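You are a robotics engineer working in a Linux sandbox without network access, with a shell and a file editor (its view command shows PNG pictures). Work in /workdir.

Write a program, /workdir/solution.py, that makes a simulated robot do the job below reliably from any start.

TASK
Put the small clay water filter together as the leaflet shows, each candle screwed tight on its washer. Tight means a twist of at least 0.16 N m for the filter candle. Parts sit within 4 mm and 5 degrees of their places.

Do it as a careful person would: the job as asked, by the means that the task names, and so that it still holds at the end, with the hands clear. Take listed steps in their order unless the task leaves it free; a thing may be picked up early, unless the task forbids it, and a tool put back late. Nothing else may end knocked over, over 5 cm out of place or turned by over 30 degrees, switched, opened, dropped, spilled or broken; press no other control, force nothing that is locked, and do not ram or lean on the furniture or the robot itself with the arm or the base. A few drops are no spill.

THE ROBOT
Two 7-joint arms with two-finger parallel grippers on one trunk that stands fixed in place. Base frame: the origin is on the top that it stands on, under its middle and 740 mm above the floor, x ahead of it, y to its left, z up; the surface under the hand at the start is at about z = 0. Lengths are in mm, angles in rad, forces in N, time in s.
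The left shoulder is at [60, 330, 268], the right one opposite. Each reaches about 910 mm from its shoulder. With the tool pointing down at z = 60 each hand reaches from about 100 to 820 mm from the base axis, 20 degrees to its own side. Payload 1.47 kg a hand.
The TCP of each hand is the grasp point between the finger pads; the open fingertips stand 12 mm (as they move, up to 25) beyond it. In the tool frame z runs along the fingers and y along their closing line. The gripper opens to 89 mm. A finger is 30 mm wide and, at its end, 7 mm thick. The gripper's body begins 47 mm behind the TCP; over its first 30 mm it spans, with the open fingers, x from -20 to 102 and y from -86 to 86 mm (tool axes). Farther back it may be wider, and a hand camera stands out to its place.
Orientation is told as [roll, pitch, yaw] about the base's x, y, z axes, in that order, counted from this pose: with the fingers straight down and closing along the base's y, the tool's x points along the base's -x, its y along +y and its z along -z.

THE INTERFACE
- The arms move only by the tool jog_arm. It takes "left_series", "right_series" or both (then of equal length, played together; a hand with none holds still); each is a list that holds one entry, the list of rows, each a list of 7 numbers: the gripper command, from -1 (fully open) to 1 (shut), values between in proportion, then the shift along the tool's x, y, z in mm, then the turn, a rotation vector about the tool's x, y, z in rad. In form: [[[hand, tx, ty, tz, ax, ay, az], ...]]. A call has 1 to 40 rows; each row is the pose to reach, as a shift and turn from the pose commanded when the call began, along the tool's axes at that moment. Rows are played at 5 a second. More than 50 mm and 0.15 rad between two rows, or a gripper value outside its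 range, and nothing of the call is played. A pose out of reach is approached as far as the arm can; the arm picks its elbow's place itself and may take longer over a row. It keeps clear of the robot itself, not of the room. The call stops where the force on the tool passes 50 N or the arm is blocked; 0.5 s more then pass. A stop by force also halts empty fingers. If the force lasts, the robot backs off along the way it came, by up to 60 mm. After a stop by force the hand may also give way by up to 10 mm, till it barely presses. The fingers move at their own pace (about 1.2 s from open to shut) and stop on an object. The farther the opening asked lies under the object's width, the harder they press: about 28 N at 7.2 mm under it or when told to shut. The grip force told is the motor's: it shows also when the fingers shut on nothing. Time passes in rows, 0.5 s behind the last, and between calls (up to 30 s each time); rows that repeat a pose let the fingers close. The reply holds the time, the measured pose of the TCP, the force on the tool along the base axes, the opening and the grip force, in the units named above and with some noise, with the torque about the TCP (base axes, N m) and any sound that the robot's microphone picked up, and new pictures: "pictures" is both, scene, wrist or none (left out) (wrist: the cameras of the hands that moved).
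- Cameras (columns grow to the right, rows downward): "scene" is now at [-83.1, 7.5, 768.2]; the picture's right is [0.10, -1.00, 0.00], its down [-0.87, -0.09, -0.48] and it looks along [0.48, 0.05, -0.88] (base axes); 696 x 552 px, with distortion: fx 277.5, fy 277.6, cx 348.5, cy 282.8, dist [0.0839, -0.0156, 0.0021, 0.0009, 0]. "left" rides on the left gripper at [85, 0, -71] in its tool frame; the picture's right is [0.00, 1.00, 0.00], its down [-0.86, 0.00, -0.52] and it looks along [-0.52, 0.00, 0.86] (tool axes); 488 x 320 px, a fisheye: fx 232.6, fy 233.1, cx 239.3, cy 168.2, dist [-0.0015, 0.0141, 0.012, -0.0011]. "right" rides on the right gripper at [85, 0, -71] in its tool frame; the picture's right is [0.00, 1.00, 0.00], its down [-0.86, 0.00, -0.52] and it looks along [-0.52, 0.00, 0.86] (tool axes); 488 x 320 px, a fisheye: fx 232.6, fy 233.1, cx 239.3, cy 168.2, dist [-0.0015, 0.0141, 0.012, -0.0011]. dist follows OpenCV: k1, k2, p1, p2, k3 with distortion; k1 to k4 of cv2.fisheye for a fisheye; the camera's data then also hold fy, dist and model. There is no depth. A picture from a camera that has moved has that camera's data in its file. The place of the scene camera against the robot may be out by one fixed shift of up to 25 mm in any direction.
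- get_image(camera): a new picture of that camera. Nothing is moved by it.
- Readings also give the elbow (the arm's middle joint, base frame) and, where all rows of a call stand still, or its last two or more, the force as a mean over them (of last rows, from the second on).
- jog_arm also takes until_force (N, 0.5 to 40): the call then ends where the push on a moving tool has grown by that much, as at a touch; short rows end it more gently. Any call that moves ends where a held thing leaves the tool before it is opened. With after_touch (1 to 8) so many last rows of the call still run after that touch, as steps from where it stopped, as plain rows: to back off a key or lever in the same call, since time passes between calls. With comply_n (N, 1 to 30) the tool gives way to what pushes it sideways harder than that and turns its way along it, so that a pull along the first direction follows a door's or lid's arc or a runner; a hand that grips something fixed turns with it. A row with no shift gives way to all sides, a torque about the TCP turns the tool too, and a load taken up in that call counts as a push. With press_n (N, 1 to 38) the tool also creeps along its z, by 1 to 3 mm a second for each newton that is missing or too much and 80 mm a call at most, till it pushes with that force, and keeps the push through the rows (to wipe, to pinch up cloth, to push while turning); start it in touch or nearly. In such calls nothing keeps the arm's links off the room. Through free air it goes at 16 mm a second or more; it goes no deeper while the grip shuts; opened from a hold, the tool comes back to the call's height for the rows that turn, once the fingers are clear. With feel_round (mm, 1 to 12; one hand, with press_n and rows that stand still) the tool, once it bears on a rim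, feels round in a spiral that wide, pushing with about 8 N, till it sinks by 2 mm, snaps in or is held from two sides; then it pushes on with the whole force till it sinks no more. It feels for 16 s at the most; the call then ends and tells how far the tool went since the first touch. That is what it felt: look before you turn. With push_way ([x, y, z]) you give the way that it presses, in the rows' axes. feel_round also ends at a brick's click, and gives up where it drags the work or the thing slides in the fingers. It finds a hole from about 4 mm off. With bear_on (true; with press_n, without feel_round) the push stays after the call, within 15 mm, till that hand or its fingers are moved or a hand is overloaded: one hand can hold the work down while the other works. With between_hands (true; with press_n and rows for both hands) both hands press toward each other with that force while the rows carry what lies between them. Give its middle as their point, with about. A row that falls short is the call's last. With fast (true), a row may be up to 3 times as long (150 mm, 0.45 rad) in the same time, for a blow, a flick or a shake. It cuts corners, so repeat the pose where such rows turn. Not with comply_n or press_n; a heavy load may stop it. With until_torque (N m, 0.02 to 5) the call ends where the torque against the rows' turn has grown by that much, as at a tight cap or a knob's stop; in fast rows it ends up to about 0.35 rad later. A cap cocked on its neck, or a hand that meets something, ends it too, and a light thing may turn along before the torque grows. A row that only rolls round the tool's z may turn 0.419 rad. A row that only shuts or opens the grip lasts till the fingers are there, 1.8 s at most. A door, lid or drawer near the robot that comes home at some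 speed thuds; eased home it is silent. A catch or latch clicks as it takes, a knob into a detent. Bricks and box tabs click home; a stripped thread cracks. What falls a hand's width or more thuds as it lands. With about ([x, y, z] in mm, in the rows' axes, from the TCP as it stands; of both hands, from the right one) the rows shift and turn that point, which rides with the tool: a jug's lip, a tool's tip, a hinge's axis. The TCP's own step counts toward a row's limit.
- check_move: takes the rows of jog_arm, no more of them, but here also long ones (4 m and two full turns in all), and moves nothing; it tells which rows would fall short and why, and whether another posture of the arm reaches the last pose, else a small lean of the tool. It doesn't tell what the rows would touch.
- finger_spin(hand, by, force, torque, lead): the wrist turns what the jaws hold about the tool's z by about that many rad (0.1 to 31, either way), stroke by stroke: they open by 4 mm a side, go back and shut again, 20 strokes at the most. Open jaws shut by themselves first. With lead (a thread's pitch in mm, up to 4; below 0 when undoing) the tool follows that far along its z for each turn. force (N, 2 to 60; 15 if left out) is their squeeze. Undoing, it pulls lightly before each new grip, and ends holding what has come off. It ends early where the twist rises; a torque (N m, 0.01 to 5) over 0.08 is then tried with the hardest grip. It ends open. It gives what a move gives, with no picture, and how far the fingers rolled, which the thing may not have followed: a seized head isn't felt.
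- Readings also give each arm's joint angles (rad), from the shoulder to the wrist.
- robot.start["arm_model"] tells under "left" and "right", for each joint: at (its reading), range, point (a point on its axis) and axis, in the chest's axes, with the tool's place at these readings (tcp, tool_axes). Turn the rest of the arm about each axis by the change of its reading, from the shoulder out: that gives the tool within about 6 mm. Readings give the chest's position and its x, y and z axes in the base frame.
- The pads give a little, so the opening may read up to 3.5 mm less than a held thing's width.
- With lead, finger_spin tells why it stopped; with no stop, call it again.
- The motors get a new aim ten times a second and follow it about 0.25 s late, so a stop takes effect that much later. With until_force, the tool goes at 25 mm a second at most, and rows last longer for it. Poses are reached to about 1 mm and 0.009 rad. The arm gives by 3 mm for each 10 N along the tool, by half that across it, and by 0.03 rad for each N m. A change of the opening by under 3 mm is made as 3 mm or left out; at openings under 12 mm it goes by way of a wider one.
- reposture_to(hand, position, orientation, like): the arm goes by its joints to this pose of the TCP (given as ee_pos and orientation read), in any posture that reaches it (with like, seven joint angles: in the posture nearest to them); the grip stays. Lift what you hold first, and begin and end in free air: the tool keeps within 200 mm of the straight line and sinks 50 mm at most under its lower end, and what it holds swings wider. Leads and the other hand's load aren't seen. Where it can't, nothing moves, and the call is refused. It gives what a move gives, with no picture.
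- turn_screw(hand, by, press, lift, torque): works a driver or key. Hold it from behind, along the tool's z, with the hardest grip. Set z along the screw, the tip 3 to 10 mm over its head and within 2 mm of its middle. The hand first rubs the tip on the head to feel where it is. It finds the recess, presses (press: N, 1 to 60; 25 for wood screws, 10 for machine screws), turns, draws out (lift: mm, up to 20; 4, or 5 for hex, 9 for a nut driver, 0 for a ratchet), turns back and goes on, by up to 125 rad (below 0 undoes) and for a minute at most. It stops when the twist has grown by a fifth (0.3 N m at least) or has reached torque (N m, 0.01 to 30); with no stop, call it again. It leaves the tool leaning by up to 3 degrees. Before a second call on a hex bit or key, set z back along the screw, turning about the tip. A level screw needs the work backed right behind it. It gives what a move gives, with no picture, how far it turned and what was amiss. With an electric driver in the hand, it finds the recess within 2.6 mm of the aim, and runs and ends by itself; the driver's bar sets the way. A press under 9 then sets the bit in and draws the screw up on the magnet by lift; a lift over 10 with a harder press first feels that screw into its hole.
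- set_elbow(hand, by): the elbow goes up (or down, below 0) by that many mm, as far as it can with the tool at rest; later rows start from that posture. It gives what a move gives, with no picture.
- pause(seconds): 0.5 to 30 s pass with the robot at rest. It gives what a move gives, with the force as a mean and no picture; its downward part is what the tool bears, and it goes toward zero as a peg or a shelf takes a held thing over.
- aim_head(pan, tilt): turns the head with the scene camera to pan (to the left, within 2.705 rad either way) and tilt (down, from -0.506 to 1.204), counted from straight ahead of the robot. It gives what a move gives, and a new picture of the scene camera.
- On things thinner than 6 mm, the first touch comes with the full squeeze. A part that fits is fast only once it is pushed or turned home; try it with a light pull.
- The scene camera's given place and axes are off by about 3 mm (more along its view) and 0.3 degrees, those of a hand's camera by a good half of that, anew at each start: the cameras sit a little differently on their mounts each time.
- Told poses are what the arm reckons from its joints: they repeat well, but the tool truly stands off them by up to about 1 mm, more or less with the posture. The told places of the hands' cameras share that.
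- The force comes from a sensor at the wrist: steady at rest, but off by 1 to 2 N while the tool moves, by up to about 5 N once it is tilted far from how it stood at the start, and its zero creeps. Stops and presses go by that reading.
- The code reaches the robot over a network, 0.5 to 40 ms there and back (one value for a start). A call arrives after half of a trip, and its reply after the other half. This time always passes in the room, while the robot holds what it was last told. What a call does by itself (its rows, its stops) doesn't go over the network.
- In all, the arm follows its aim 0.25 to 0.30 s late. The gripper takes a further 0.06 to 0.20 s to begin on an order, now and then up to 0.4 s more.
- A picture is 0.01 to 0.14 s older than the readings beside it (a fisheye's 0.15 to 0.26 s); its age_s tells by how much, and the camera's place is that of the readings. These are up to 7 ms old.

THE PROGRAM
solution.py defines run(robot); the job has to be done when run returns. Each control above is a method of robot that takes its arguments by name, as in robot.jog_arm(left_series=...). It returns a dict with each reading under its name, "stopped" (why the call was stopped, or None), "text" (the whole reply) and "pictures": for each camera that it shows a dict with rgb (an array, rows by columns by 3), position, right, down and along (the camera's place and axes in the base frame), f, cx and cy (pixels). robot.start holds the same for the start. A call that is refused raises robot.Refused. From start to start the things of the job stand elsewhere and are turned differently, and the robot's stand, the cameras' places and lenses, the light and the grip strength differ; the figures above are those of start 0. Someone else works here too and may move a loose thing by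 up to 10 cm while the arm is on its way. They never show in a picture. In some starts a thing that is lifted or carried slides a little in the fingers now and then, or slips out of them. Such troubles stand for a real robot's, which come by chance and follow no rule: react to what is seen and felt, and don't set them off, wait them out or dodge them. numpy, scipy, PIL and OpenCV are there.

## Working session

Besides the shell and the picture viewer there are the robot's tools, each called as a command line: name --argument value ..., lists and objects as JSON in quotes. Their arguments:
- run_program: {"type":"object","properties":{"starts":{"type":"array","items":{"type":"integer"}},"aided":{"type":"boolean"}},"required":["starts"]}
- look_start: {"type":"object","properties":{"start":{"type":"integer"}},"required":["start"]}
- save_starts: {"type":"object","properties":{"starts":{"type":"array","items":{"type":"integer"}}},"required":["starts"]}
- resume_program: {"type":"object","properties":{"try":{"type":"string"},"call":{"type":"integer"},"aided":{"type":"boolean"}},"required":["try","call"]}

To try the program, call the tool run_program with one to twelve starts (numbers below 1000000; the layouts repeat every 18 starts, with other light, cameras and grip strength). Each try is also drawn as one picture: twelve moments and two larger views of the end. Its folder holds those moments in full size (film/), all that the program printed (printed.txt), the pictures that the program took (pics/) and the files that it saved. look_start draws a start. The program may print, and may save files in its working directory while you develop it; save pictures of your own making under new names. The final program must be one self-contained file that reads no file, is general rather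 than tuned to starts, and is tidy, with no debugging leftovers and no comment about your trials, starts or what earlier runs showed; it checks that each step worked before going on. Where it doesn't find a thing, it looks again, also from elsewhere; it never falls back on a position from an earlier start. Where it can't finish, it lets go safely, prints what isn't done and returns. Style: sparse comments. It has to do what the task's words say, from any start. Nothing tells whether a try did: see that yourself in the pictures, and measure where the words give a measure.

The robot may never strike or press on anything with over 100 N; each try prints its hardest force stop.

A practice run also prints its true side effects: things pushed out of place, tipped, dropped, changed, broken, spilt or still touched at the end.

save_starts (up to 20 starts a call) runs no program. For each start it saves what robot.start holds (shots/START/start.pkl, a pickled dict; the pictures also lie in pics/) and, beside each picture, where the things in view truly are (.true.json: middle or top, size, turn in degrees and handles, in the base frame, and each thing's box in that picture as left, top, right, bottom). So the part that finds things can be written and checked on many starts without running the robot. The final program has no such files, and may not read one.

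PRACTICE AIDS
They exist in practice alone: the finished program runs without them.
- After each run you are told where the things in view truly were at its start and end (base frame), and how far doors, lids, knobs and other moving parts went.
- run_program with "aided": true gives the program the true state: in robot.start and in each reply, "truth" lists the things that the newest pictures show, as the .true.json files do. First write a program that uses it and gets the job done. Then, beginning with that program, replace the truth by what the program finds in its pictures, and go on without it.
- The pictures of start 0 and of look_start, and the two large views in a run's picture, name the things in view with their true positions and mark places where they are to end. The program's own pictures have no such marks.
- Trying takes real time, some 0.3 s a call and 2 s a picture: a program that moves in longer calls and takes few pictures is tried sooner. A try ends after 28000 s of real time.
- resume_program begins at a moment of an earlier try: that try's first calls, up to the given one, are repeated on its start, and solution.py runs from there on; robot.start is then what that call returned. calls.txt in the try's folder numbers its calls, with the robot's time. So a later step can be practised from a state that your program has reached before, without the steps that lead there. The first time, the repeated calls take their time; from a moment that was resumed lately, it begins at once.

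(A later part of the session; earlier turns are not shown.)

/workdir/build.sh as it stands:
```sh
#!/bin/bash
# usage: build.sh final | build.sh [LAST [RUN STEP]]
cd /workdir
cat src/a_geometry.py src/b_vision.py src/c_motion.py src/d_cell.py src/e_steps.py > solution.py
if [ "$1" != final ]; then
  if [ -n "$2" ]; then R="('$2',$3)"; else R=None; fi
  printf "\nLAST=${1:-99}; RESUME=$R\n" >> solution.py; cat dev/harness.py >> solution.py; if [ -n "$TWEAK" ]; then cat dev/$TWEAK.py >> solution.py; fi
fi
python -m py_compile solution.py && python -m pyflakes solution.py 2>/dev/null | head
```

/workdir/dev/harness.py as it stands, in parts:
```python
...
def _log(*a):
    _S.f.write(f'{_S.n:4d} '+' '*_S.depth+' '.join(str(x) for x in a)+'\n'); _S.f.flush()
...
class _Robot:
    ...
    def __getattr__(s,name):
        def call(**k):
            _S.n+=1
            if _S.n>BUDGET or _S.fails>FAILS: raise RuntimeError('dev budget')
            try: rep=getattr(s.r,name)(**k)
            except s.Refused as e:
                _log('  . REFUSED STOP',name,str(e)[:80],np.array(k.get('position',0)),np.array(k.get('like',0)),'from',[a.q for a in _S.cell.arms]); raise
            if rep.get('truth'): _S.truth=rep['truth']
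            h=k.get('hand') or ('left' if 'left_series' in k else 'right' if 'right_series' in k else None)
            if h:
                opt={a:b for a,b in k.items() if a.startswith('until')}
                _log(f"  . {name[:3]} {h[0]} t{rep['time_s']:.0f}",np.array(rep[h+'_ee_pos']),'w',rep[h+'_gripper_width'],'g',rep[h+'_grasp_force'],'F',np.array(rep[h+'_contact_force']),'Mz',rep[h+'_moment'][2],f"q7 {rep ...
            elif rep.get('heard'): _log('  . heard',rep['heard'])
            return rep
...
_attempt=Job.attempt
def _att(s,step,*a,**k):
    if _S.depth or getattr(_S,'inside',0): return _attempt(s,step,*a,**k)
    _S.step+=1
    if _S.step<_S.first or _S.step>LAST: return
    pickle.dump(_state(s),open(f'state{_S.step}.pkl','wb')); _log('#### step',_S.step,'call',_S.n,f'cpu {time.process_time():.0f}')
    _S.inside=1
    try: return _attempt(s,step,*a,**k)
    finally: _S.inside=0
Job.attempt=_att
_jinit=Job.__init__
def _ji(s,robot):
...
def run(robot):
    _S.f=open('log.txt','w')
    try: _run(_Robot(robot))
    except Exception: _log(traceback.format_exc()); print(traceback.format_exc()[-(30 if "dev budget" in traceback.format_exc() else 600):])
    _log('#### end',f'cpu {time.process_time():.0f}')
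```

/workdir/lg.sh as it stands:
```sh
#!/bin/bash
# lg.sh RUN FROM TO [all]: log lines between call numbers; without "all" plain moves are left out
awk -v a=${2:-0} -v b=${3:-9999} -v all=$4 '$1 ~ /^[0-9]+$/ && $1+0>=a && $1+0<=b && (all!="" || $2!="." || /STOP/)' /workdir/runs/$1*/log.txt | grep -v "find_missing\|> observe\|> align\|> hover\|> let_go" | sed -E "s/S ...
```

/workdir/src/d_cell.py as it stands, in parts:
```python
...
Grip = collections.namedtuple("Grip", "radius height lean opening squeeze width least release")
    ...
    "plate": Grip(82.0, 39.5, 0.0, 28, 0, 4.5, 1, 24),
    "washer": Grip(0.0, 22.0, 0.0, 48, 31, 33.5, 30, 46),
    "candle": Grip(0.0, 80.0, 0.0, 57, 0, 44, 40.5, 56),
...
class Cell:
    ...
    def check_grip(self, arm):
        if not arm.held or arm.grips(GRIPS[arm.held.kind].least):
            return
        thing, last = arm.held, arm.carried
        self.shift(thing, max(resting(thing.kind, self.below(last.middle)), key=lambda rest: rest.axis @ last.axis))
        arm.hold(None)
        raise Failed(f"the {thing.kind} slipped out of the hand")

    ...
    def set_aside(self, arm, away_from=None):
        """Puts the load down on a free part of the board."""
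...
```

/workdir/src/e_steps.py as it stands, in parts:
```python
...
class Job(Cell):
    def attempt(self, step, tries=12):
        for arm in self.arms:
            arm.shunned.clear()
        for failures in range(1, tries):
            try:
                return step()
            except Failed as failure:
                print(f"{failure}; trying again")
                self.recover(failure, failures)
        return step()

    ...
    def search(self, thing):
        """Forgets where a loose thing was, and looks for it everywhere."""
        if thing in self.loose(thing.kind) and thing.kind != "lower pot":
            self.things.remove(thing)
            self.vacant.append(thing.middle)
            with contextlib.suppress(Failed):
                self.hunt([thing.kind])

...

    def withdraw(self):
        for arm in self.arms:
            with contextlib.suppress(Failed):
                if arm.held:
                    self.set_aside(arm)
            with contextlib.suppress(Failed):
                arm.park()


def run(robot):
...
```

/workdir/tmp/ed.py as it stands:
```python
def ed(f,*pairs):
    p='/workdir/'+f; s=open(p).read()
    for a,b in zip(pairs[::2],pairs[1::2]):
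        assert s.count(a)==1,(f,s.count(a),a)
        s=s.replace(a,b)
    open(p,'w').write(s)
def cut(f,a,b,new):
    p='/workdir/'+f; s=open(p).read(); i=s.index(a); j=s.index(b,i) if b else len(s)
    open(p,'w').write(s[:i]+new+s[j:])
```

```bash
cd /workdir && cat > tmp/wg.py <<'EOF'
import glob,re,numpy as np
rows=[]
for f in sorted(glob.glob('runs/0[45]*/log.txt')):
    if f[5:8] in ('047','048','049','050','051','052'): continue
    L=open(f).read().split('\n')
    for i,l in enumerate(L):
        if '> pick' in l and '<washer' in l and 'tilt 0.0' in l:
            # find closing jog
            prev=None
            for j in range(i+1,min(i+40,len(L))):
                m=re.search(r'\. jog (.) t\d+ \[([^\]]*)\] w ([\d.]+) g ([\d.]+)',L[j])
                if '> pick' in L[j]: break
                if m and float(m[3])<38:
                    z=float(m[2].split()[2])
                    out='ok'
                    for k in range(j,min(j+45,len(L))):
                        if '> let_go' in L[k] or '####' in L[k]: break
                        if ' ! ' in L[k] and 'Blocked' not in L[k]: out=L[k].split('Failed')[-1].split('Askew')[-1].strip()[:30]; break
                    rows.append((f[5:18],int(L[j].split()[0]),z,float(m[3]),float(m[4]),out)); break
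print(len(rows))
a=np.array([r[2:5] for r in rows]); print(np.percentile(a,[0,2,10,50,90,98,100],axis=0))
for r in rows:
    if r[5]!='ok' or r[4]<13 or r[3]<32: print(r)
EOF
python tmp/wg.py
```

```text
213
[[39.1   30.     0.   ]
 [40.7   30.992  1.668]
 [40.8   32.3    3.1  ]
 [41.3   32.4    3.8  ]
 [42.5   33.1    6.   ]
 [47.376 34.    10.976]
 [48.1   37.2   25.2  ]]
('040_start22/l', 124, 41.1, 32.5, 3.8, 'ok')
('040_start22/l', 151, 42.3, 32.5, 3.6, 'ok')
('040_start22/l', 180, 42.2, 33.1, 5.8, 'ok')
('040_start30/l', 214, 41.5, 32.5, 2.8, 'ok')
('040_start30/l', 338, 42.3, 32.5, 3.8, 'ok')
('040_start30/l', 368, 42.4, 33.2, 5.5, 'ok')
('040_start34/l', 94, 41.4, 32.5, 4.4, 'ok')
('040_start34/l', 121, 41.2, 33.5, 6.9, 'ok')
('040_start34/l', 148, 41.1, 32.5, 3.3, 'ok')
('040_start37/l', 101, 41.0, 32.4, 3.7, 'ok')
('040_start37/l', 130, 42.2, 32.4, 3.4, 'ok')
('040_start37/l', 171, 41.8, 33.1, 6.1, 'ok')
('040_start43/l', 102, 41.1, 32.4, 4.1, 'ok')
('040_start43/l', 129, 42.3, 32.4, 4.0, 'ok')
('040_start43/l', 158, 42.7, 33.1, 4.9, 'ok')
('040_start44/l', 94, 40.9, 32.4, 3.8, 'ok')
('040_start44/l', 121, 41.2, 32.4, 3.7, 'ok')
('040_start44/l', 148, 41.1, 32.4, 3.4, 'ok')
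('040_start46/l', 92, 40.8, 32.4, 3.3, 'ok')
('040_start46/l', 119, 41.0, 34.0, 6.8, 'ok')
('040_start46/l', 146, 41.1, 32.4, 3.5, 'ok')
('040_start47/l', 144, 41.6, 32.4, 3.5, 'ok')
('040_start47/l', 174, 42.0, 32.4, 3.6, 'ok')
('040_start47/l', 203, 42.1, 33.1, 5.4, 'ok')
('041_start104/', 112, 41.3, 33.8, 10.9, 'ok')
('041_start104/', 139, 41.1, 32.3, 3.6, 'ok')
('041_start104/', 166, 41.2, 32.3, 3.9, 'ok')
('041_start105/', 127, 41.3, 32.4, 2.9, 'ok')
('041_start105/', 154, 42.0, 32.8, 3.4, 'ok')
('041_start105/', 184, 47.9, 33.1, 3.8, 'ok')
('041_start110/', 94, 41.1, 32.4, 3.7, 'ok')
('041_start110/', 127, 40.6, 32.4, 3.9, 'ok')
('041_start110/', 156, 40.9, 32.4, 4.4, 'ok')
('041_start111/', 123, 41.5, 32.3, 3.4, 'ok')
('041_start111/', 150, 42.5, 32.3, 3.8, 'ok')
('041_start111/', 180, 47.1, 32.8, 4.9, 'ok')
('041_start112/', 124, 41.6, 32.5, 3.4, 'ok')
('041_start112/', 159, 42.1, 32.5, 3.6, 'ok')
('041_start112/', 189, 47.4, 32.9, 5.7, 'ok')
('041_start114/', 141, 42.1, 32.4, 3.2, 'ok')
('041_start114/', 169, 42.2, 32.4, 3.7, 'ok')
('041_start114/', 199, 47.6, 32.8, 5.1, 'ok')
('041_start116/', 93, 41.3, 33.5, 9.0, 'ok')
('041_start116/', 127, 40.8, 32.5, 3.6, 'ok')
('041_start116/', 154, 41.8, 32.5, 4.1, 'ok')
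('041_start118/', 93, 41.5, 32.8, 2.9, 'ok')
('041_start118/', 121, 40.8, 32.8, 3.2, 'ok')
('041_start118/', 150, 40.9, 32.8, 3.2, 'ok')
('041_start121/', 115, 41.2, 32.4, 3.9, 'ok')
('041_start121/', 142, 40.9, 32.4, 3.1, 'ok')
('041_start121/', 169, 41.0, 32.4, 4.4, 'ok')
('041_start122/', 129, 41.0, 32.4, 3.8, 'ok')
('041_start122/', 156, 40.7, 32.4, 3.4, 'ok')
('041_start122/', 185, 40.7, 32.4, 3.5, 'ok')
('041_start124/', 90, 41.2, 32.4, 3.5, 'ok')
('041_start124/', 117, 41.5, 32.4, 4.2, 'ok')
('041_start124/', 146, 40.9, 32.4, 3.8, 'ok')
('041_start125/', 114, 41.1, 32.6, 4.1, 'ok')
('041_start125/', 143, 41.0, 32.6, 3.5, 'ok')
('041_start125/', 181, 41.1, 32.6, 4.0, 'ok')
('042_start112/', 141, 41.0, 32.5, 3.0, 'ok')
('042_start112/', 193, 41.9, 32.5, 3.7, 'ok')
('042_start112/', 223, 47.1, 32.9, 5.8, 'ok')
('042_start116/', 93, 41.5, 31.7, 9.1, 'the washer slipped out of the ')
('042_start116/', 107, 40.9, 34.1, 10.6, 'ok')
('042_start116/', 133, 41.5, 32.5, 3.9, 'ok')
('042_start116/', 160, 40.8, 32.5, 3.2, 'ok')
('042_start118/', 93, 40.8, 32.8, 2.8, 'ok')
('042_start118/', 129, 41.8, 32.8, 3.6, 'ok')
('042_start118/', 156, 41.1, 34.0, 5.9, 'the washer met something on it')
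('042_start122/', 116, 40.8, 32.9, 4.3, 'ok')
('042_start122/', 143, 40.7, 32.4, 3.7, 'ok')
('042_start122/', 176, 41.0, 32.4, 3.5, 'ok')
('042_start207/', 103, 40.9, 32.9, 3.5, 'ok')
('042_start207/', 134, 42.5, 32.4, 3.5, 'ok')
('042_start207/', 164, 47.6, 32.4, 7.7, 'ok')
('042_start213/', 124, 41.4, 32.3, 3.0, 'ok')
('042_start213/', 151, 41.7, 32.3, 3.4, 'ok')
('042_start213/', 192, 47.3, 32.6, 5.8, 'ok')
('043_start112/', 124, 41.5, 32.5, 3.4, 'ok')
('043_start112/', 151, 41.8, 32.5, 3.7, 'ok')
('043_start112/', 195, 44.9, 37.2, 25.2, 'the grasp missed the washer')
('043_start118/', 93, 41.8, 32.8, 4.1, 'ok')
('043_start118/', 123, 40.7, 32.8, 3.2, 'ok')
('043_start118/', 150, 40.8, 34.0, 6.0, 'ok')
('043_start122/', 116, 41.3, 32.9, 4.5, 'ok')
('043_start122/', 143, 41.3, 32.4, 3.9, 'ok')
('043_start122/', 170, 41.0, 32.4, 3.7, 'ok')
('043_start208/', 94, 41.2, 33.9, 9.2, 'ok')
('043_start208/', 121, 41.0, 32.3, 3.0, 'ok')
('043_start208/', 154, 41.1, 32.3, 3.1, 'ok')
('043_start209/', 124, 41.1, 32.5, 3.5, 'ok')
('043_start209/', 151, 42.6, 32.5, 3.7, 'ok')
('043_start209/', 181, 48.1, 32.9, 4.2, 'ok')
('043_start210/', 142, 41.2, 32.5, 3.7, 'ok')
('043_start210/', 169, 42.4, 32.5, 3.9, 'ok')
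('043_start210/', 199, 46.2, 32.8, 6.7, 'ok')
('044_start216/', 103, 41.8, 32.4, 3.4, 'ok')
('044_start216/', 130, 41.9, 32.4, 3.3, 'ok')
('044_start216/', 163, 41.9, 32.8, 3.3, 'ok')
('044_start217/', 102, 41.3, 32.3, 3.1, 'ok')
('044_start217/', 129, 42.2, 32.3, 4.0, 'ok')
('044_start217/', 158, 42.6, 32.3, 4.2, 'ok')
('044_start218/', 94, 40.9, 32.4, 4.2, 'ok')
('044_start218/', 127, 40.9, 32.4, 4.2, 'ok')
('044_start218/', 157, 41.1, 32.4, 3.5, 'ok')
('044_start219/', 124, 41.4, 32.3, 3.6, 'ok')
('044_start219/', 151, 42.4, 32.3, 3.9, 'ok')
('044_start219/', 180, 42.9, 32.3, 3.7, 'ok')
('044_start220/', 123, 41.3, 32.4, 2.7, 'ok')
('044_start220/', 150, 42.0, 32.4, 3.6, 'ok')
('044_start220/', 179, 42.5, 32.4, 4.3, 'ok')
('044_start221/', 101, 41.5, 32.5, 3.7, 'ok')
('044_start221/', 128, 42.5, 32.5, 3.9, 'ok')
('044_start221/', 163, 42.3, 31.9, 5.1, 'ok')
('044_start222/', 103, 41.7, 32.4, 3.8, 'ok')
('044_start222/', 130, 42.1, 32.4, 3.5, 'ok')
('044_start222/', 159, 42.8, 32.4, 3.9, 'ok')
('044_start223/', 100, 41.0, 32.7, 3.5, 'ok')
('044_start223/', 128, 42.7, 32.3, 3.1, 'ok')
('044_start223/', 161, 41.8, 32.3, 3.5, 'ok')
('044_start224/', 96, 41.3, 32.3, 3.7, 'ok')
('044_start224/', 123, 40.9, 32.3, 3.5, 'ok')
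('044_start224/', 150, 41.1, 34.0, 11.7, 'ok')
('044_start226/', 94, 41.5, 32.3, 3.7, 'ok')
('044_start226/', 136, 41.1, 32.3, 3.9, 'ok')
('044_start226/', 163, 41.1, 32.3, 3.8, 'ok')
('044_start229/', 114, 41.2, 32.8, 2.6, 'ok')
('044_start229/', 141, 41.1, 32.8, 3.1, 'ok')
('044_start229/', 168, 40.9, 32.8, 3.5, 'ok')
('044_start230/', 116, 41.3, 34.0, 11.0, 'ok')
('044_start230/', 143, 40.7, 32.3, 2.9, 'ok')
('044_start230/', 170, 41.1, 32.3, 3.9, 'ok')
('046_start304/', 91, 41.6, 32.4, 3.2, 'ok')
('046_start304/', 125, 40.6, 32.4, 3.2, 'ok')
('046_start304/', 155, 41.1, 33.7, 6.5, 'ok')
('046_start308/', 90, 40.7, 32.4, 3.7, 'ok')
('046_start308/', 117, 41.2, 32.9, 4.1, 'ok')
('046_start308/', 144, 41.3, 32.4, 4.0, 'ok')
('046_start312/', 122, 41.1, 32.8, 3.4, 'ok')
('046_start312/', 148, 42.2, 32.3, 3.6, 'ok')
('046_start312/', 177, 43.1, 32.3, 3.9, 'ok')
('046_start313/', 102, 42.0, 31.6, 2.2, 'the washer slipped out of the ')
('046_start313/', 115, 39.1, 32.4, 3.9, 'ok')
('046_start313/', 172, 41.9, 32.4, 4.0, 'ok')
('046_start313/', 244, 41.0, 30.8, 0.0, 'the grasp missed the washer')
('046_start313/', 259, 41.1, 30.8, 0.1, 'the grasp missed the washer')
('046_start313/', 273, 41.0, 30.8, 0.1, 'the grasp missed the washer')
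('046_start313/', 288, 40.9, 30.8, 0.5, 'the grasp missed the washer')
('046_start314/', 96, 40.8, 32.3, 3.2, 'ok')
('046_start314/', 130, 41.3, 32.3, 3.9, 'ok')
('046_start314/', 157, 41.4, 32.8, 4.5, 'ok')
('046_start315/', 100, 41.6, 32.4, 3.6, 'ok')
('046_start315/', 127, 41.9, 32.4, 3.9, 'ok')
('046_start315/', 159, 42.3, 32.4, 3.7, 'ok')
('046_start316/', 96, 41.8, 32.5, 4.1, 'ok')
('046_start316/', 123, 41.2, 32.5, 3.6, 'ok')
('046_start316/', 150, 41.4, 34.1, 9.0, 'ok')
('046_start317/', 126, 41.1, 32.3, 3.9, 'ok')
('046_start317/', 153, 42.2, 32.3, 4.3, 'ok')
('046_start317/', 183, 42.1, 32.3, 3.9, 'ok')
('046_start320/', 115, 40.8, 32.4, 4.2, 'ok')
('046_start320/', 142, 41.0, 32.4, 4.4, 'ok')
('046_start320/', 172, 41.1, 32.4, 4.0, 'ok')
('046_start322/', 91, 41.6, 32.4, 2.9, 'ok')
('046_start322/', 119, 41.1, 32.7, 4.1, 'ok')
('046_start322/', 146, 41.2, 32.4, 4.4, 'ok')
('046_start323/', 166, 41.1, 32.4, 3.5, 'ok')
('046_start323/', 193, 40.5, 32.4, 3.4, 'ok')
('046_start323/', 225, 40.8, 32.4, 4.4, 'ok')
('046_start326/', 90, 41.6, 32.5, 3.8, 'ok')
('046_start326/', 120, 41.0, 32.5, 4.0, 'ok')
('046_start326/', 147, 41.0, 32.5, 4.4, 'ok')
('053_start122/', 116, 41.2, 32.4, 4.0, 'ok')
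('053_start122/', 143, 41.2, 32.9, 4.3, 'ok')
('053_start122/', 170, 41.0, 32.4, 3.9, 'ok')
('053_start313/', 102, 41.4, 30.0, 17.8, 'the grasp missed the washer')
('053_start313/', 119, 41.3, 32.4, 3.5, 'ok')
('053_start313/', 147, 42.4, 32.4, 4.0, 'ok')
('053_start313/', 177, 41.8, 32.4, 3.6, 'ok')
('053_start314/', 95, 41.0, 32.3, 3.3, 'ok')
('053_start314/', 125, 41.6, 32.3, 3.3, 'ok')
('053_start314/', 152, 41.7, 32.3, 3.5, 'ok')
('053_start320/', 115, 41.0, 32.4, 3.4, 'ok')
('053_start320/', 146, 41.5, 32.4, 4.1, 'ok')
('053_start320/', 180, 41.0, 32.4, 3.5, 'ok')
('053_start323/', 114, 41.4, 32.4, 3.4, 'ok')
('053_start323/', 141, 41.0, 32.4, 3.7, 'ok')
('053_start323/', 168, 40.9, 33.8, 8.8, 'ok')
('053_start327/', 124, 41.1, 32.3, 3.7, 'ok')
('053_start327/', 151, 42.6, 32.3, 3.7, 'ok')
('053_start327/', 180, 42.7, 32.3, 4.2, 'ok')
('053_start328/', 124, 41.2, 32.3, 3.4, 'ok')
('053_start328/', 150, 42.4, 32.3, 3.8, 'ok')
('053_start328/', 191, 42.2, 32.3, 4.1, 'ok')
('053_start330/', 145, 41.2, 34.0, 7.2, 'ok')
('053_start330/', 172, 42.2, 32.3, 3.9, 'ok')
('053_start330/', 201, 42.2, 32.3, 4.4, 'ok')
('053_start331/', 99, 41.8, 32.0, 5.2, 'ok')
('053_start331/', 126, 42.4, 32.3, 4.0, 'ok')
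('053_start331/', 155, 42.5, 31.7, 9.3, 'the washer slipped out of the ')
('053_start331/', 180, 42.0, 33.6, 1.5, 'the washer slipped out of the ')
('053_start331/', 205, 41.3, 32.6, 6.0, 'ok')
('053_start333/', 116, 41.6, 32.5, 3.1, 'ok')
('053_start333/', 144, 42.5, 32.5, 4.1, 'ok')
('053_start333/', 176, 42.2, 32.9, 3.0, 'ok')
('053_start338/', 114, 40.8, 32.4, 3.7, 'ok')
('053_start338/', 143, 40.7, 32.4, 3.9, 'ok')
('053_start338/', 170, 41.3, 33.9, 7.4, 'ok')
('053_start341/', 116, 41.5, 32.6, 3.4, 'ok')
('053_start341/', 143, 40.7, 32.3, 3.2, 'ok')
('053_start341/', 170, 40.9, 32.3, 3.3, 'ok')
```

```bash
cd /workdir && W=190 ./lg.sh 053_start338 266 312 all; for r in 053_start320 053_start122; do grep '####\| ! ' runs/$r/log.txt | grep -B1 slipped; done
```

```text
 266 . jog l t426 [492.5 149.6 295.5] w 56.4 g 0.1 F [-0.5 -0.7 -0.3] Mz -0.01 q7 -1.43 
 266 #### step 7 call 266 cpu 39
 266 > mount_candle 1
 266 > pick L <candle [424.2 383.3 34.5] tilt 90.0>
 266 = approach [415.2 371. 40.9] z[-0. -0. -10.] x[5.9 8.1 -0.] cost 0.0 q[-0.1 -0.2 0. 2.6 0. 0.7 0.8]
 267 . jog l t428 [492.5 149.5 295.4] w 56.4 g 0.0 F [-0.4 -0.8 -0.3] Mz 0.0 q7 -1.43 
 268 . rep l t430 [491.4 300.5 349.5] w 56.4 g 0.2 F [-0.6 -0.9 -0.1] Mz 0.03 q7 -1.98 
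 269 . rep l t431 [450.9 432.9 190.8] w 56.4 g 0.1 F [-0.8 -0.6 0.5] Mz 0.03 q7 -2.52 
 271 = measure True q0.92 [v49] <candle [423.1 383.6 34.4] tilt 90.0> err[-0.9 -0.4 0.4] tt90 ty144.0
 271 = approach [414.2 371.2 40.8] z[-0. -0. -10.] x[-5.8 -8.1 0.] cost 0.5 q[-0.1 -0.2 0. 2.6 0. 0.7 -2.3]
 272 . rep l t435 [413.9 371.5 115.9] w 56.4 g 0.0 F [-0.6 -0.7 -0.2] Mz 0.0 q7 -2.31 
 274 = measure True q0.89 [v49,v50] <candle [423. 383.7 34.4] tilt 90.0> err[-1. -0.3 0.4] tt90 ty144.0
 275 . jog l t437 [414.7 371.3 86.1] w 56.4 g 0.1 F [-0.7 -0.7 0.2] Mz 0.02 q7 -2.31 
 276 . jog l t440 [413.9 371.3 41.] w 56.4 g 0.0 F [-0.4 -0.7 0.] Mz 0.01 q7 -2.32 force': 4} 
 277 . jog l t442 [413.9 371.4 41.1] w 43.5 g 24.6 F [-0.5 -0.1 0.3] Mz 0.01 q7 -2.32 
 277 > ease_out
 278 . jog l t443 [417.5 370.6 79.6] w 0.0 g 22.2 F [-1.3 -1.6 6.5] Mz 0.01 q7 -2.32 STOP stopped in row 3 (left hand): the held thing left the tool; the comman 
 278 ! pick Failed the candle slipped out of the hand
 278 ! mount_candle Failed the candle slipped out of the hand
 278 > recover the candle slipped out of the hand 1
 279 . jog l t444 [415.7 370.4 95.7] w 0.0 g 20.7 F [-0.8 -0.6 -0.1] Mz 0.01 q7 -2.31 STOP stopped in row 2 (left hand): the held thing left the tool; the comman 
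 280 . rep l t446 [432.2 393.8 200.3] w 0.0 g 20.2 F [-0.5 -0.5 -0.5] Mz 0.01 q7 -2.26 
 283 . rep l t451 [447.2 391.4 184.8] w 0.0 g 20.3 F [-0.7 -0.7 -0.4] Mz 0.0 q7 0.36 
 285 = measure True q0.84 [v51,v52] <candle [420.2 377.5 34.4] tilt 90.4> err[-0.8 -0.5 0.4] tt90 ty144.0
 285 > mount_candle 1
 285 > pick L <candle [420.2 377.5 34.5] tilt 90.0>
 285 = approach [411.3 365.2 40.9] z[-0. -0. -10.] x[5.9 8.1 -0.] cost 0.0 q[-0.1 -0.2 0. 2.6 0. 0.7 0.8]
 286 . jog l t455 [447.2 391.5 184.8] w 56.7 g 0.0 F [-0.7 -0.7 -0.3] Mz 0.0 q7 0.36 
 287 . rep l t457 [366.5 343.6 190.4] w 56.7 g 0.0 F [-0.3 -0.9 -0.7] Mz 0.03 q7 0.68 
 289 = measure True q0.91 [v53] <candle [420.3 378. 34.4] tilt 90.0> err[-0.7 0. 0.4] tt90 ty144.0
 289 = approach [411.3 365.7 40.8] z[0. 0. -10.] x[5.9 8.1 0.] cost 0.0 q[-0.1 -0.2 0. 2.6 -0. 0.7 0.8]
 290 . rep l t461 [411.3 365.8 115.2] w 56.7 g 0.0 F [-0.6 -0.7 0.] Mz 0.01 q7 0.84 
 292 = measure True q0.92 [v53,v54] <candle [420.6 377.6 34.2] tilt 90.0> err[-0.4 -0.4 0.2] tt90 ty144.0
 293 . jog l t463 [411.8 365.5 86.5] w 56.7 g 0.0 F [-0.7 -0.9 -0.1] Mz 0.01 q7 0.84 
 294 . jog l t466 [411.4 365.1 40.9] w 56.7 g 0.1 F [-0.3 -0.6 0.1] Mz 0.01 q7 0.84 force': 4} 
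 295 . jog l t468 [411.4 365. 40.8] w 44.4 g 28.1 F [-0.4 -0.6 0.1] Mz 0.01 q7 0.84 
 295 > ease_out
 296 . jog l t469 [414.6 364.4 79.5] w 0.0 g 19.6 F [-3.6 -3.4 13.1] Mz 0.0 q7 0.84 STOP stopped in row 3 (left hand): the held thing left the tool; the comman 
 296 ! pick Failed the candle slipped out of the hand
 296 ! mount_candle Failed the candle slipped out of the hand
 296 > recover the candle slipped out of the hand 2
 297 . jog l t470 [412.3 365. 92.5] w 0.0 g 22.3 F [-0.3 -0.8 -0.2] Mz 0.01 q7 0.85 STOP stopped in row 2 (left hand): the held thing left the tool; the comman 
 298 . rep l t472 [415.1 359.4 201.] w 0.0 g 22.7 F [-0.5 -0.6 -0.4] Mz 0.01 q7 0.95 
 301 . rep l t477 [420.8 348.2 184.9] w 0.0 g 22.7 F [-0.4 -0.6 -0.2] Mz 0.0 q7 -1.61 
 303 = measure True q0.83 [v55,v56] <candle [419.7 371.6 34.2] tilt 89.5> err[-0.3 -0.4 0.2] tt90 ty144.0
 303 > mount_candle 1
 303 > pick L <candle [419.7 371.6 34.5] tilt 90.0>
 303 = approach [409.1 357.1 40.3] z[2.5 3.4 -9.1] x[-5.4 -7.3 -4.2] cost 2.2 q[0.1 -0.4 0. 2.8 -0.8 0.6 -1.4]
 304 . jog l t481 [420.8 348.2 185.] w 57.3 g 0.0 F [-0.4 -0.6 -0.2] Mz 0.0 q7 -1.60 
 305 . rep l t482 [364.6 397.3 190.3] w 57.3 g 0.0 F [-0.4 -0.7 0.1] Mz 0.03 q7 -1.00 
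 307 = measure True q0.93 [v57] <candle [419.4 371.4 34.3] tilt 90.0> err[-0.6 -0.6 0.3] tt90 ty144.0
 307 = approach [410.4 359.1 40.7] z[-0. -0. -10.] x[5.9 8.1 -0.] cost 0.0 q[-0.1 -0.2 0. 2.6 0. 0.7 0.9]
 308 . rep l t488 [410.7 359. 116.1] w 57.3 g 0.1 F [-0.3 0. 0.3] Mz 0.0 q7 0.84 
 310 = measure True q0.92 [v57,v58] <candle [419.7 371.1 34.1] tilt 90.0> err[-0.3 -0.9 0.1] tt90 ty144.0
 311 . jog l t490 [411. 359.2 86.5] w 57.3 g 0.0 F [-0.6 -0.5 -0.3] Mz 0.01 q7 0.84 
 312 . jog l t493 [410.6 359.2 40.9] w 57.3 g 0.0 F [-0.4 -0.6 -0.1] Mz 0.0 q7 0.84 force': 4} 
 199 #### step 6 call 199 cpu 35
 215  ! hand_over Failed the candle slipped out of the hand
 215 ! mount_candle Failed the candle slipped out of the hand
 189 #### step 6 call 189 cpu 33
 203  ! pick Failed the candle slipped out of the hand
 203 ! mount_candle Failed the candle slipped out of the hand
--
 594 #### step 12 call 594 cpu 92
 607  ! observe Failed the lid slipped out of the hand
 607 ! stack Failed the lid slipped out of the hand
```

```bash
cd /workdir && diff src_bak_046/a_geometry.py src/a_geometry.py; diff src_bak_046/b_vision.py src/b_vision.py; head -40 src/a_geometry.py; grep -n '#' src/*.py | grep -v -- '----' | cut -c1-170
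```

```text
220a221,225
> def roughly_at(expected, height, tilt):
>     """A looser prior: the slope of a candle, or of a thing that leans, is less sure."""
>     return near(expected, 30, height, tilt + (2 if expected.kind == "candle" else expected.tilt / 5))
> 
> 
291,292c296,297
< def guesses(kind, views, area, levels):
<     """Likely poses of such a thing resting at one of the levels, best first; area(step) gives the places to try."""
---
> def guesses(kind, views, sites, slopes):
>     """Likely poses of such a thing resting on one of the sites (a grid for each level), best first."""
295,296c300,301
<     cells = area({"ring": 3, "washer": 3, "candle": 5}.get(kind, 7))
<     stances = [(0.0, [np.eye(3)], pattern[0][0], np.array([pattern[0][2], 0, pattern[0][1]]))]
---
>     stances = [(model.radius * np.sin(slope), turn(fan(12 if slope else 1)[:, None] * UP) @ turn([slope, 0, 0]),
>                 pattern[0][0], np.array([pattern[0][2], 0, pattern[0][1]])) for slope in slopes]
301,302c306,307
<     for level, (rise, turns, telltale, anchor) in itertools.product(levels, stances):
<         spots = cells + UP * (level + rise + (turns[0] @ anchor)[2])
---
>     for cells, (rise, turns, telltale, anchor) in itertools.product(sites, stances):
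>         spots = cells + UP * (rise + (turns[0] @ anchor)[2])
336c341
< def detect(kind, count, views, area, levels, known, vacant=()):
---
> def detect(kind, count, views, sites, known, vacant=(), slopes=(0.0,)):
339c344
<     for score, thing in guesses(kind, views, area, levels):
---
>     for score, thing in guesses(kind, views, sites, slopes):
350c355
<         quality = fit(thing, close, near(thing, 30, 3, 4 if kind == "candle" else 2), others, (12, 7, 4, 3))
---
>         quality = fit(thing, close, roughly_at(thing, 3, 2), others, (12, 7, 4, 3))
"""Assembles the clay water filter: plate, washers, candles, sealing ring, upper pot, lid."""
import collections
import contextlib
import functools
import heapq
import itertools

import cv2
import numpy as np
from numpy.linalg import norm
from scipy.spatial.transform import Rotation

UP = np.array([0.0, 0.0, 1.0])
FINGERS_DOWN = np.diag([-1.0, 1.0, -1.0])
HANDS = ("left", "right")
FULL_OPEN = 88.9
BOARD_TOP = 12.0
STUD_CIRCLE, STUD_TOP, PLATE_FLOOR, STUD_ENTRY = 42.3, 29.0, 12.0, 6.5
STUD_LENGTH = STUD_TOP - PLATE_FLOOR
TAP_HEIGHT, LID_SPIGOT, PLATE_LEAD = 74.0, 8.0, 0.6


class Failed(Exception):
    """A step did not work."""


class Blocked(Failed):
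    """There is no room for the hand."""


class Askew(Failed):
    """A thing lies badly in the hand."""


class Lost(Failed):
    """A thing isn't near where it was."""

    def __init__(self, thing):
        super().__init__(f"the {thing.kind} isn't where it was")
        self.thing = thing
src/a_geometry.py:112:# Bodies of revolution: (colour, [(height, inner radius, outer radius), ...]) for each section.
src/b_vision.py:269:# Circles that should (or, with a negative weight, should not) show a colour: (colour, height, radius, weight).
src/d_cell.py:8:# Where the TCP goes on the thing; then openings: going in, asked for, expected, least while it is held, letting go.
src/d_cell.py:31:    # The washers' slat and the ring's sticks run along the board.
src/d_cell.py:43:    # The fingertips go this far past the candle's axis without touching what it lies on.
src/d_cell.py:534:        # If it bears too early at a second place as well, it hangs lower in the fingers than it seems to.
src/e_steps.py:222:            # The camera is unsure of how far off the load is; the height at which it bore on the stud settles that.
src/e_steps.py:362:            # It is turned clockwise only, the way that keeps the candle tight.
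src/e_steps.py:410:        # The fingers don't fit between the candles and the rim, so the ring is let go with their tips just over the rim.
```

```bash
cd /workdir && cat > tmp/e1.py <<'EOF'
import sys; sys.path.insert(0,'tmp')
from ed import ed
ed('src/e_steps.py','''    def withdraw(self):
        for arm in self.arms:
            with contextlib.suppress(Failed):
                if arm.held:
                    self.set_aside(arm)
''','''    def withdraw(self):
        """Puts down what is still in a hand, and parks the arms."""
        for arm in self.arms:
            for _ in range(3):
                with contextlib.suppress(Failed):
                    self.check_grip(arm)
                    if arm.held:
                        self.set_aside(arm)
''','''        except Failed as failure:
            print(f"Stopped:''','''        except Exception as failure:
            print(f"Stopped:''')
ed('src/d_cell.py','"washer": Grip(0.0, 22.0,','"washer": Grip(0.0, 21.0,')
EOF
python tmp/e1.py && sed -i 's/if _S.n>BUDGET or _S.fails>FAILS: raise RuntimeError/if _S.n>BUDGET or _S.fails>FAILS: raise KeyboardInterrupt/; s/    except Exception: _log(traceback/    except (Exception,KeyboardInterrupt): _log(traceback/' dev/harness.py && python - <<'EOF'
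s=open('/workdir/dev/harness.py').read()
s=s.replace("    try: return _attempt(s,step,*a,**k)\n    finally:","    try: return _attempt(s,step,*a,**k)\n    except Exception:\n        _log(traceback.format_exc()); raise\n    finally:")
open('/workdir/dev/harness.py','w').write(s)
EOF
./build.sh
```

```text
(no output)
```

run_program --starts '[340,342,343,344,345,346,347,348,349,350,356,359]' --aided true

```text
start 340: the program ran to its end; ended at 1120 s after 636 calls; force stops 0; side effects: none; picture: runs/054_start340/film.png
truly, at the start (base frame, mm): candle plate middle [385.0, -161.0, 27.0], turned -7.0 degrees; rubber washer middle [620.0, -242.0, 21.0], turned 90.0 degrees; rubber washer middle [620.0, -186.0, 21.0], turned 90.0 degrees; rubber washer middle [620.0, -130.0, 21.0], turned 90.0 degrees; sealing ring middle [575.0, -15.0, 23.0], turned 90.0 degrees; upper clay pot middle [435.0, 510.0, 71.0], turned 90.0 degrees; clay lid middle [575.0, 355.0, 35.0], turned 90.0 degrees; filter candle middle [628.0, 665.0, 22.0], turned -143.0 degrees; filter candle middle [569.0, 572.0, 34.0], turned -124.0 degrees; filter candle middle [423.0, 328.0, 34.0], turned -1.0 degrees; lower clay pot middle [486.0, 170.0, 85.0], turned 90.0 degrees; filter board middle [505.0, 170.0, 10.0], turned 90.0 degrees; filter leaflet middle [230.0, 460.0, 133.0], turned 90.0 degrees
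truly, at the end (base frame, mm): candle plate middle [454.0, 169.0, 164.0], turned -29.0 degrees; upper clay pot middle [454.0, 171.0, 225.0], turned 46.0 degrees; clay lid middle [455.0, 170.0, 299.0], turned 105.0 degrees; filter leaflet middle [231.0, 460.0, 133.0], turned 90.0 degrees
the grasp missed the candle; trying again
The filter is put together.

start 342: the program ran to its end; ended at 973 s after 568 calls; force stops 0; side effects: none; picture: runs/054_start342/film.png
truly, at the start (base frame, mm): candle plate middle [117.0, -145.0, 27.0], turned 45.0 degrees; rubber washer middle [197.0, -327.0, 21.0], turned 45.0 degrees; rubber washer middle [236.0, -287.0, 21.0], turned 45.0 degrees; rubber washer middle [276.0, -247.0, 21.0], turned 45.0 degrees; sealing ring middle [325.0, -134.0, 23.0], turned 45.0 degrees; upper clay pot middle [598.0, 336.0, 71.0], turned 45.0 degrees; clay lid middle [587.0, 127.0, 35.0], turned 45.0 degrees; filter candle middle [771.0, 226.0, 34.0], turned 167.0 degrees; filter candle middle [714.0, 191.0, 58.0], turned 45.0 degrees; filter candle middle [434.0, 264.0, 34.0], turned 45.0 degrees; lower clay pot middle [393.0, 59.0, 85.0], turned 45.0 degrees; filter board middle [407.0, 46.0, 10.0], turned 45.0 degrees
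truly, at the end (base frame, mm): candle plate middle [372.0, 82.0, 164.0], turned -74.0 degrees; upper clay pot middle [371.0, 82.0, 225.0], turned 91.0 degrees; clay lid middle [371.0, 82.0, 299.0], turned -45.0 degrees; filter leaflet middle [435.0, 484.0, 133.0], turned 44.0 degrees
The filter is put together.

start 343: the program ran to its end; ended at 938 s after 559 calls; force stops 0; side effects: none; picture: runs/054_start343/film.png
truly, at the start (base frame, mm): candle plate middle [117.0, -145.0, 27.0], turned 45.0 degrees; rubber washer middle [197.0, -327.0, 21.0], turned 45.0 degrees; rubber washer middle [236.0, -287.0, 21.0], turned 45.0 degrees; rubber washer middle [276.0, -247.0, 21.0], turned 45.0 degrees; sealing ring middle [325.0, -134.0, 23.0], turned 45.0 degrees; upper clay pot middle [598.0, 336.0, 71.0], turned 45.0 degrees; clay lid middle [587.0, 127.0, 35.0], turned 45.0 degrees; filter candle middle [740.0, 291.0, 34.0], turned -76.0 degrees; filter candle middle [835.0, 286.0, 22.0], turned 50.0 degrees; filter candle middle [240.0, 22.0, 34.0], turned -107.0 degrees; filter leaflet middle [421.0, 469.0, 133.0], turned 45.0 degrees; yellow t-shirt middle [324.0, 660.0, 32.0], its own corners (two of the hem, then the upper outer ends) [[383.0, 607.0, 1.0], [326.0, 653.0, 1.0], [358.0, 765.0, 1.0], [308.0, 567.0, 1.0]], the middle of its top edge [280.0, 736.0, 5.0], 20% lying open
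truly, at the end (base frame, mm): candle plate middle [373.0, 83.0, 164.0], turned -75.0 degrees; upper clay pot middle [372.0, 82.0, 225.0], turned 60.0 degrees; clay lid middle [373.0, 82.0, 299.0], turned 105.0 degrees; filter leaflet middle [421.0, 469.0, 133.0], turned 45.0 degrees
The filter is put together.

start 344: the program ran to its end; ended at 1099 s after 665 calls; force stops 0; side effects: none; picture: runs/054_start344/film.png
truly, at the start (base frame, mm): candle plate middle [435.0, -170.0, 27.0], turned 90.0 degrees; rubber washer middle [620.0, -242.0, 21.0], turned 90.0 degrees; rubber washer middle [620.0, -186.0, 21.0], turned 90.0 degrees; rubber washer middle [620.0, -130.0, 21.0], turned 90.0 degrees; sealing ring middle [575.0, -15.0, 23.0], turned 90.0 degrees; upper clay pot middle [485.0, 578.0, 71.0], turned -95.0 degrees; clay lid middle [575.0, 355.0, 35.0], turned 90.0 degrees; filter candle middle [615.0, 570.0, 58.0], turned 90.0 degrees; filter candle middle [653.0, 654.0, 27.0], turned 166.0 degrees; filter candle middle [273.0, 212.0, 23.0], turned 160.0 degrees; lower clay pot middle [486.0, 170.0, 85.0], turned 90.0 degrees; filter leaflet middle [230.0, 460.0, 133.0], turned 90.0 degrees; filter board middle [505.0, 170.0, 10.0], turned 90.0 degrees
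truly, at the end (base frame, mm): candle plate middle [455.0, 171.0, 164.0], turned 90.0 degrees; upper clay pot middle [455.0, 171.0, 225.0], turned 86.0 degrees; clay lid middle [454.0, 170.0, 299.0], turned -135.0 degrees; filter leaflet middle [230.0, 460.0, 133.0], turned 90.0 degrees
the candle isn't where it was; trying again
The filter is put together.

start 345: the program ran to its end; ended at 1053 s after 611 calls; force stops 0; side effects: none; picture: runs/054_start345/film.png
truly, at the start (base frame, mm): candle plate middle [117.0, -145.0, 27.0], turned 45.0 degrees; rubber washer middle [197.0, -327.0, 21.0], turned 45.0 degrees; rubber washer middle [236.0, -287.0, 21.0], turned 45.0 degrees; rubber washer middle [276.0, -247.0, 21.0], turned 45.0 degrees; sealing ring middle [325.0, -134.0, 23.0], turned 45.0 degrees; upper clay pot middle [598.0, 336.0, 71.0], turned 45.0 degrees; clay lid middle [587.0, 127.0, 35.0], turned 45.0 degrees; filter candle middle [748.0, 309.0, 34.0], turned -122.0 degrees; filter candle middle [707.0, 207.0, 34.0], turned 69.0 degrees; filter candle middle [480.0, 203.0, 34.0], turned -36.0 degrees; filter leaflet middle [414.0, 448.0, 133.0], turned 44.0 degrees; yellow t-shirt middle [324.0, 660.0, 32.0], its own corners (two of the hem, then the upper outer ends) [[383.0, 607.0, 1.0], [326.0, 653.0, 1.0], [358.0, 765.0, 1.0], [308.0, 567.0, 1.0]], the middle of its top edge [280.0, 736.0, 5.0], 20% lying open
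truly, at the end (base frame, mm): candle plate middle [373.0, 82.0, 164.0], turned -75.0 degrees; upper clay pot middle [373.0, 81.0, 225.0], turned 16.0 degrees; clay lid middle [373.0, 81.0, 299.0], turned -45.0 degrees; filter leaflet middle [414.0, 448.0, 133.0], turned 44.0 degrees
The filter is put together.

start 346: the program ran to its end; ended at 999 s after 573 calls; force stops 0; side effects: none; picture: runs/054_start346/film.png
truly, at the start (base frame, mm): candle plate middle [117.0, -145.0, 27.0], turned 45.0 degrees; rubber washer middle [197.0, -327.0, 21.0], turned 45.0 degrees; rubber washer middle [236.0, -287.0, 21.0], turned 45.0 degrees; rubber washer middle [276.0, -247.0, 21.0], turned 45.0 degrees; sealing ring middle [325.0, -134.0, 23.0], turned 45.0 degrees; upper clay pot middle [660.0, 408.0, 71.0], turned -47.0 degrees; clay lid middle [587.0, 127.0, 35.0], turned 45.0 degrees; filter candle middle [797.0, 211.0, 34.0], turned 33.0 degrees; filter candle middle [765.0, 277.0, 34.0], turned 117.0 degrees; filter candle middle [457.0, 199.0, 34.0], turned -123.0 degrees; filter leaflet middle [417.0, 445.0, 133.0], turned 45.0 degrees; yellow t-shirt middle [324.0, 660.0, 32.0], its own corners (two of the hem, then the upper outer ends) [[383.0, 607.0, 1.0], [326.0, 653.0, 1.0], [358.0, 765.0, 1.0], [308.0, 567.0, 1.0]], the middle of its top edge [280.0, 736.0, 5.0], 20% lying open
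truly, at the end (base frame, mm): candle plate middle [371.0, 83.0, 164.0], turned -75.0 degrees; upper clay pot middle [372.0, 81.0, 225.0], turned 89.0 degrees; clay lid middle [372.0, 82.0, 299.0], turned 75.0 degrees; filter leaflet middle [417.0, 445.0, 133.0], turned 45.0 degrees
The filter is put together.

start 347: the program ran to its end; ended at 995 s after 560 calls; force stops 0; side effects: none; picture: runs/054_start347/film.png
truly, at the start (base frame, mm): candle plate middle [117.0, -145.0, 27.0], turned 45.0 degrees; rubber washer middle [197.0, -327.0, 21.0], turned 45.0 degrees; rubber washer middle [236.0, -287.0, 21.0], turned 45.0 degrees; rubber washer middle [276.0, -247.0, 21.0], turned 45.0 degrees; sealing ring middle [325.0, -134.0, 23.0], turned 45.0 degrees; upper clay pot middle [597.0, 336.0, 71.0], turned 45.0 degrees; clay lid middle [587.0, 127.0, 35.0], turned 45.0 degrees; filter candle middle [709.0, 238.0, 34.0], turned 170.0 degrees; filter candle middle [879.0, 347.0, 22.0], turned -106.0 degrees; filter candle middle [414.0, 248.0, 34.0], turned -43.0 degrees; filter leaflet middle [423.0, 462.0, 133.0], turned 43.0 degrees; yellow t-shirt middle [323.0, 660.0, 32.0], its own corners (two of the hem, then the upper outer ends) [[383.0, 608.0, 1.0], [326.0, 653.0, 1.0], [358.0, 765.0, 1.0], [308.0, 567.0, 1.0]], the middle of its top edge [280.0, 736.0, 5.0], 20% lying open; lower clay pot middle [393.0, 59.0, 85.0], turned 45.0 degrees; filter board middle [407.0, 46.0, 10.0], turned 45.0 degrees
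truly, at the end (base frame, mm): candle plate middle [371.0, 82.0, 164.0], turned -74.0 degrees; upper clay pot middle [371.0, 82.0, 225.0], turned -15.0 degrees; clay lid middle [372.0, 81.0, 299.0], turned 105.0 degrees; filter leaflet middle [423.0, 462.0, 133.0], turned 43.0 degrees
The filter is put together.

start 348: the program ran to its end; ended at 1805 s after 1159 calls; force stops 0; side effects: none; picture: runs/054_start348/film.png
truly, at the start (base frame, mm): candle plate middle [117.0, -145.0, 27.0], turned 45.0 degrees; rubber washer middle [197.0, -327.0, 21.0], turned 45.0 degrees; rubber washer middle [236.0, -287.0, 21.0], turned 45.0 degrees; rubber washer middle [276.0, -247.0, 21.0], turned 45.0 degrees; sealing ring middle [325.0, -134.0, 23.0], turned 45.0 degrees; upper clay pot middle [728.0, 390.0, 68.0], turned -132.0 degrees; clay lid middle [587.0, 127.0, 35.0], turned 45.0 degrees; filter candle middle [687.0, 220.0, 34.0], turned 144.0 degrees; filter candle middle [740.0, 171.0, 34.0], turned -47.0 degrees; filter candle middle [201.0, 61.0, 34.0], turned 173.0 degrees; lower clay pot middle [393.0, 59.0, 85.0], turned 45.0 degrees; filter board middle [407.0, 46.0, 10.0], turned 45.0 degrees; filter leaflet middle [417.0, 445.0, 133.0], turned 45.0 degrees
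truly, at the end (base frame, mm): candle plate middle [372.0, 82.0, 164.0], turned 45.0 degrees; upper clay pot middle [372.0, 82.0, 225.0], turned -117.0 degrees; clay lid middle [372.0, 81.0, 299.0], turned -15.0 degrees; filter leaflet middle [417.0, 445.0, 133.0], turned 45.0 degrees
the plate slipped out of the hand; trying again
the plate isn't where it was; trying again
can't find the plate; trying again
can't find the plate; trying again
The filter is put together.

start 349: the program ran to its end; ended at 1006 s after 586 calls; force stops 0; side effects: none; picture: runs/054_start349/film.png
truly, at the start (base frame, mm): candle plate middle [117.0, -145.0, 27.0], turned 45.0 degrees; rubber washer middle [197.0, -327.0, 21.0], turned 45.0 degrees; rubber washer middle [236.0, -287.0, 21.0], turned 45.0 degrees; rubber washer middle [276.0, -247.0, 21.0], turned 45.0 degrees; sealing ring middle [325.0, -134.0, 23.0], turned 45.0 degrees; upper clay pot middle [677.0, 377.0, 71.0], turned -138.0 degrees; clay lid middle [587.0, 127.0, 35.0], turned 45.0 degrees; filter candle middle [832.0, 305.0, 22.0], turned -89.0 degrees; filter candle middle [732.0, 202.0, 34.0], turned -132.0 degrees; filter candle middle [505.0, 246.0, 34.0], turned 27.0 degrees; filter leaflet middle [411.0, 445.0, 133.0], turned 45.0 degrees; yellow t-shirt middle [324.0, 660.0, 32.0], its own corners (two of the hem, then the upper outer ends) [[383.0, 607.0, 1.0], [326.0, 653.0, 1.0], [358.0, 765.0, 1.0], [308.0, 567.0, 1.0]], the middle of its top edge [280.0, 736.0, 5.0], 20% lying open
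truly, at the end (base frame, mm): candle plate middle [372.0, 82.0, 164.0], turned -75.0 degrees; upper clay pot middle [372.0, 82.0, 225.0], turned 28.0 degrees; clay lid middle [372.0, 81.0, 299.0], turned 75.0 degrees; filter leaflet middle [411.0, 445.0, 133.0], turned 45.0 degrees
the hand met something on its way to the candle; trying again
The filter is put together.

start 350: the program ran to its end; ended at 952 s after 546 calls; force stops 0; side effects: none; picture: runs/054_start350/film.png
truly, at the start (base frame, mm): candle plate middle [435.0, -170.0, 27.0], turned 90.0 degrees; rubber washer middle [620.0, -242.0, 21.0], turned 90.0 degrees; rubber washer middle [620.0, -186.0, 21.0], turned 90.0 degrees; rubber washer middle [620.0, -130.0, 21.0], turned 90.0 degrees; sealing ring middle [575.0, -15.0, 23.0], turned 90.0 degrees; upper clay pot middle [435.0, 510.0, 71.0], turned 90.0 degrees; clay lid middle [575.0, 355.0, 35.0], turned 90.0 degrees; filter candle middle [595.0, 536.0, 34.0], turned 41.0 degrees; filter candle middle [580.0, 721.0, 22.0], turned -40.0 degrees; filter candle middle [307.0, 167.0, 22.0], turned -11.0 degrees; lower clay pot middle [486.0, 170.0, 85.0], turned 90.0 degrees; filter leaflet middle [230.0, 460.0, 133.0], turned 90.0 degrees; filter board middle [505.0, 170.0, 10.0], turned 90.0 degrees
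truly, at the end (base frame, mm): candle plate middle [454.0, 170.0, 164.0], turned 91.0 degrees; upper clay pot middle [456.0, 170.0, 225.0], turned -75.0 degrees; clay lid middle [455.0, 170.0, 299.0], turned -30.0 degrees; filter leaflet middle [230.0, 460.0, 133.0], turned 90.0 degrees
The filter is put together.

start 356: the program ran to its end; ended at 1778 s after 1202 calls; force stops 0; side effects: none; picture: runs/054_start356/film.png
truly, at the start (base frame, mm): candle plate middle [435.0, -170.0, 27.0], turned 90.0 degrees; rubber washer middle [620.0, -242.0, 21.0], turned 90.0 degrees; rubber washer middle [620.0, -186.0, 21.0], turned 90.0 degrees; rubber washer middle [620.0, -130.0, 21.0], turned 90.0 degrees; sealing ring middle [575.0, -15.0, 23.0], turned 90.0 degrees; upper clay pot middle [474.0, 562.0, 71.0], turned 160.0 degrees; clay lid middle [575.0, 355.0, 35.0], turned 90.0 degrees; filter candle middle [641.0, 742.0, 22.0], turned -74.0 degrees; filter candle middle [660.0, 478.0, 34.0], turned 179.0 degrees; filter candle middle [425.0, 383.0, 34.0], turned 144.0 degrees; lower clay pot middle [486.0, 170.0, 85.0], turned 90.0 degrees; filter leaflet middle [223.0, 445.0, 133.0], turned 89.0 degrees; filter board middle [505.0, 170.0, 10.0], turned 90.0 degrees
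truly, at the end (base frame, mm): candle plate middle [454.0, 168.0, 164.0], turned 91.0 degrees; sealing ring middle [454.0, 168.0, 164.0], turned 62.0 degrees; upper clay pot middle [399.0, 317.0, 98.0], turned 27.0 degrees; clay lid middle [575.0, 355.0, 35.0], turned 90.0 degrees; filter candle middle [412.0, 167.0, 210.0], turned -70.0 degrees; filter candle middle [476.0, 133.0, 210.0], turned 101.0 degrees; filter candle middle [474.0, 205.0, 210.0], turned -57.0 degrees; filter leaflet middle [221.0, 445.0, 133.0], turned 89.0 degrees; yellow t-shirt middle [12.0, 546.0, 32.0], its own corners (two of the hem, then the upper outer ends) [[91.0, 550.0, 1.0], [19.0, 542.0, 1.0], [-37.0, 644.0, 1.0], [67.0, 469.0, 1.0]], the middle of its top edge [-72.0, 569.0, 5.0], 20% lying open
the candle slipped out of the hand; trying again
the upper pot doesn't go home; trying again
the upper pot doesn't go home; trying again
the plate isn't where it was; trying again
the upper pot slipped out of the hand; trying again
can't find the upper pot; trying again
can't find the upper pot; trying again
can't find the upper pot; trying again
can't find the upper pot; trying again
KeyboardInterrupt: dev budget

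start 359: the program ran to its end; ended at 1073 s after 608 calls; force stops 0; side effects: none; picture: runs/054_start359/film.png
truly, at the start (base frame, mm): candle plate middle [435.0, -170.0, 27.0], turned 90.0 degrees; rubber washer middle [620.0, -242.0, 21.0], turned 90.0 degrees; rubber washer middle [620.0, -186.0, 21.0], turned 90.0 degrees; rubber washer middle [620.0, -130.0, 21.0], turned 90.0 degrees; sealing ring middle [575.0, -15.0, 23.0], turned 90.0 degrees; upper clay pot middle [435.0, 510.0, 71.0], turned 90.0 degrees; clay lid middle [575.0, 355.0, 35.0], turned 90.0 degrees; filter candle middle [640.0, 565.0, 34.0], turned -136.0 degrees; filter candle middle [567.0, 608.0, 34.0], turned -49.0 degrees; filter candle middle [411.0, 314.0, 34.0], turned -31.0 degrees; lower clay pot middle [486.0, 170.0, 85.0], turned 90.0 degrees; filter board middle [505.0, 170.0, 10.0], turned 90.0 degrees; filter leaflet middle [221.0, 441.0, 133.0], turned 91.0 degrees
truly, at the end (base frame, mm): candle plate middle [456.0, 170.0, 164.0], turned 91.0 degrees; upper clay pot middle [455.0, 169.0, 225.0], turned -60.0 degrees; clay lid middle [456.0, 169.0, 299.0], turned 15.0 degrees; filter leaflet middle [221.0, 441.0, 133.0], turned 91.0 degrees
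The filter is put together.
```

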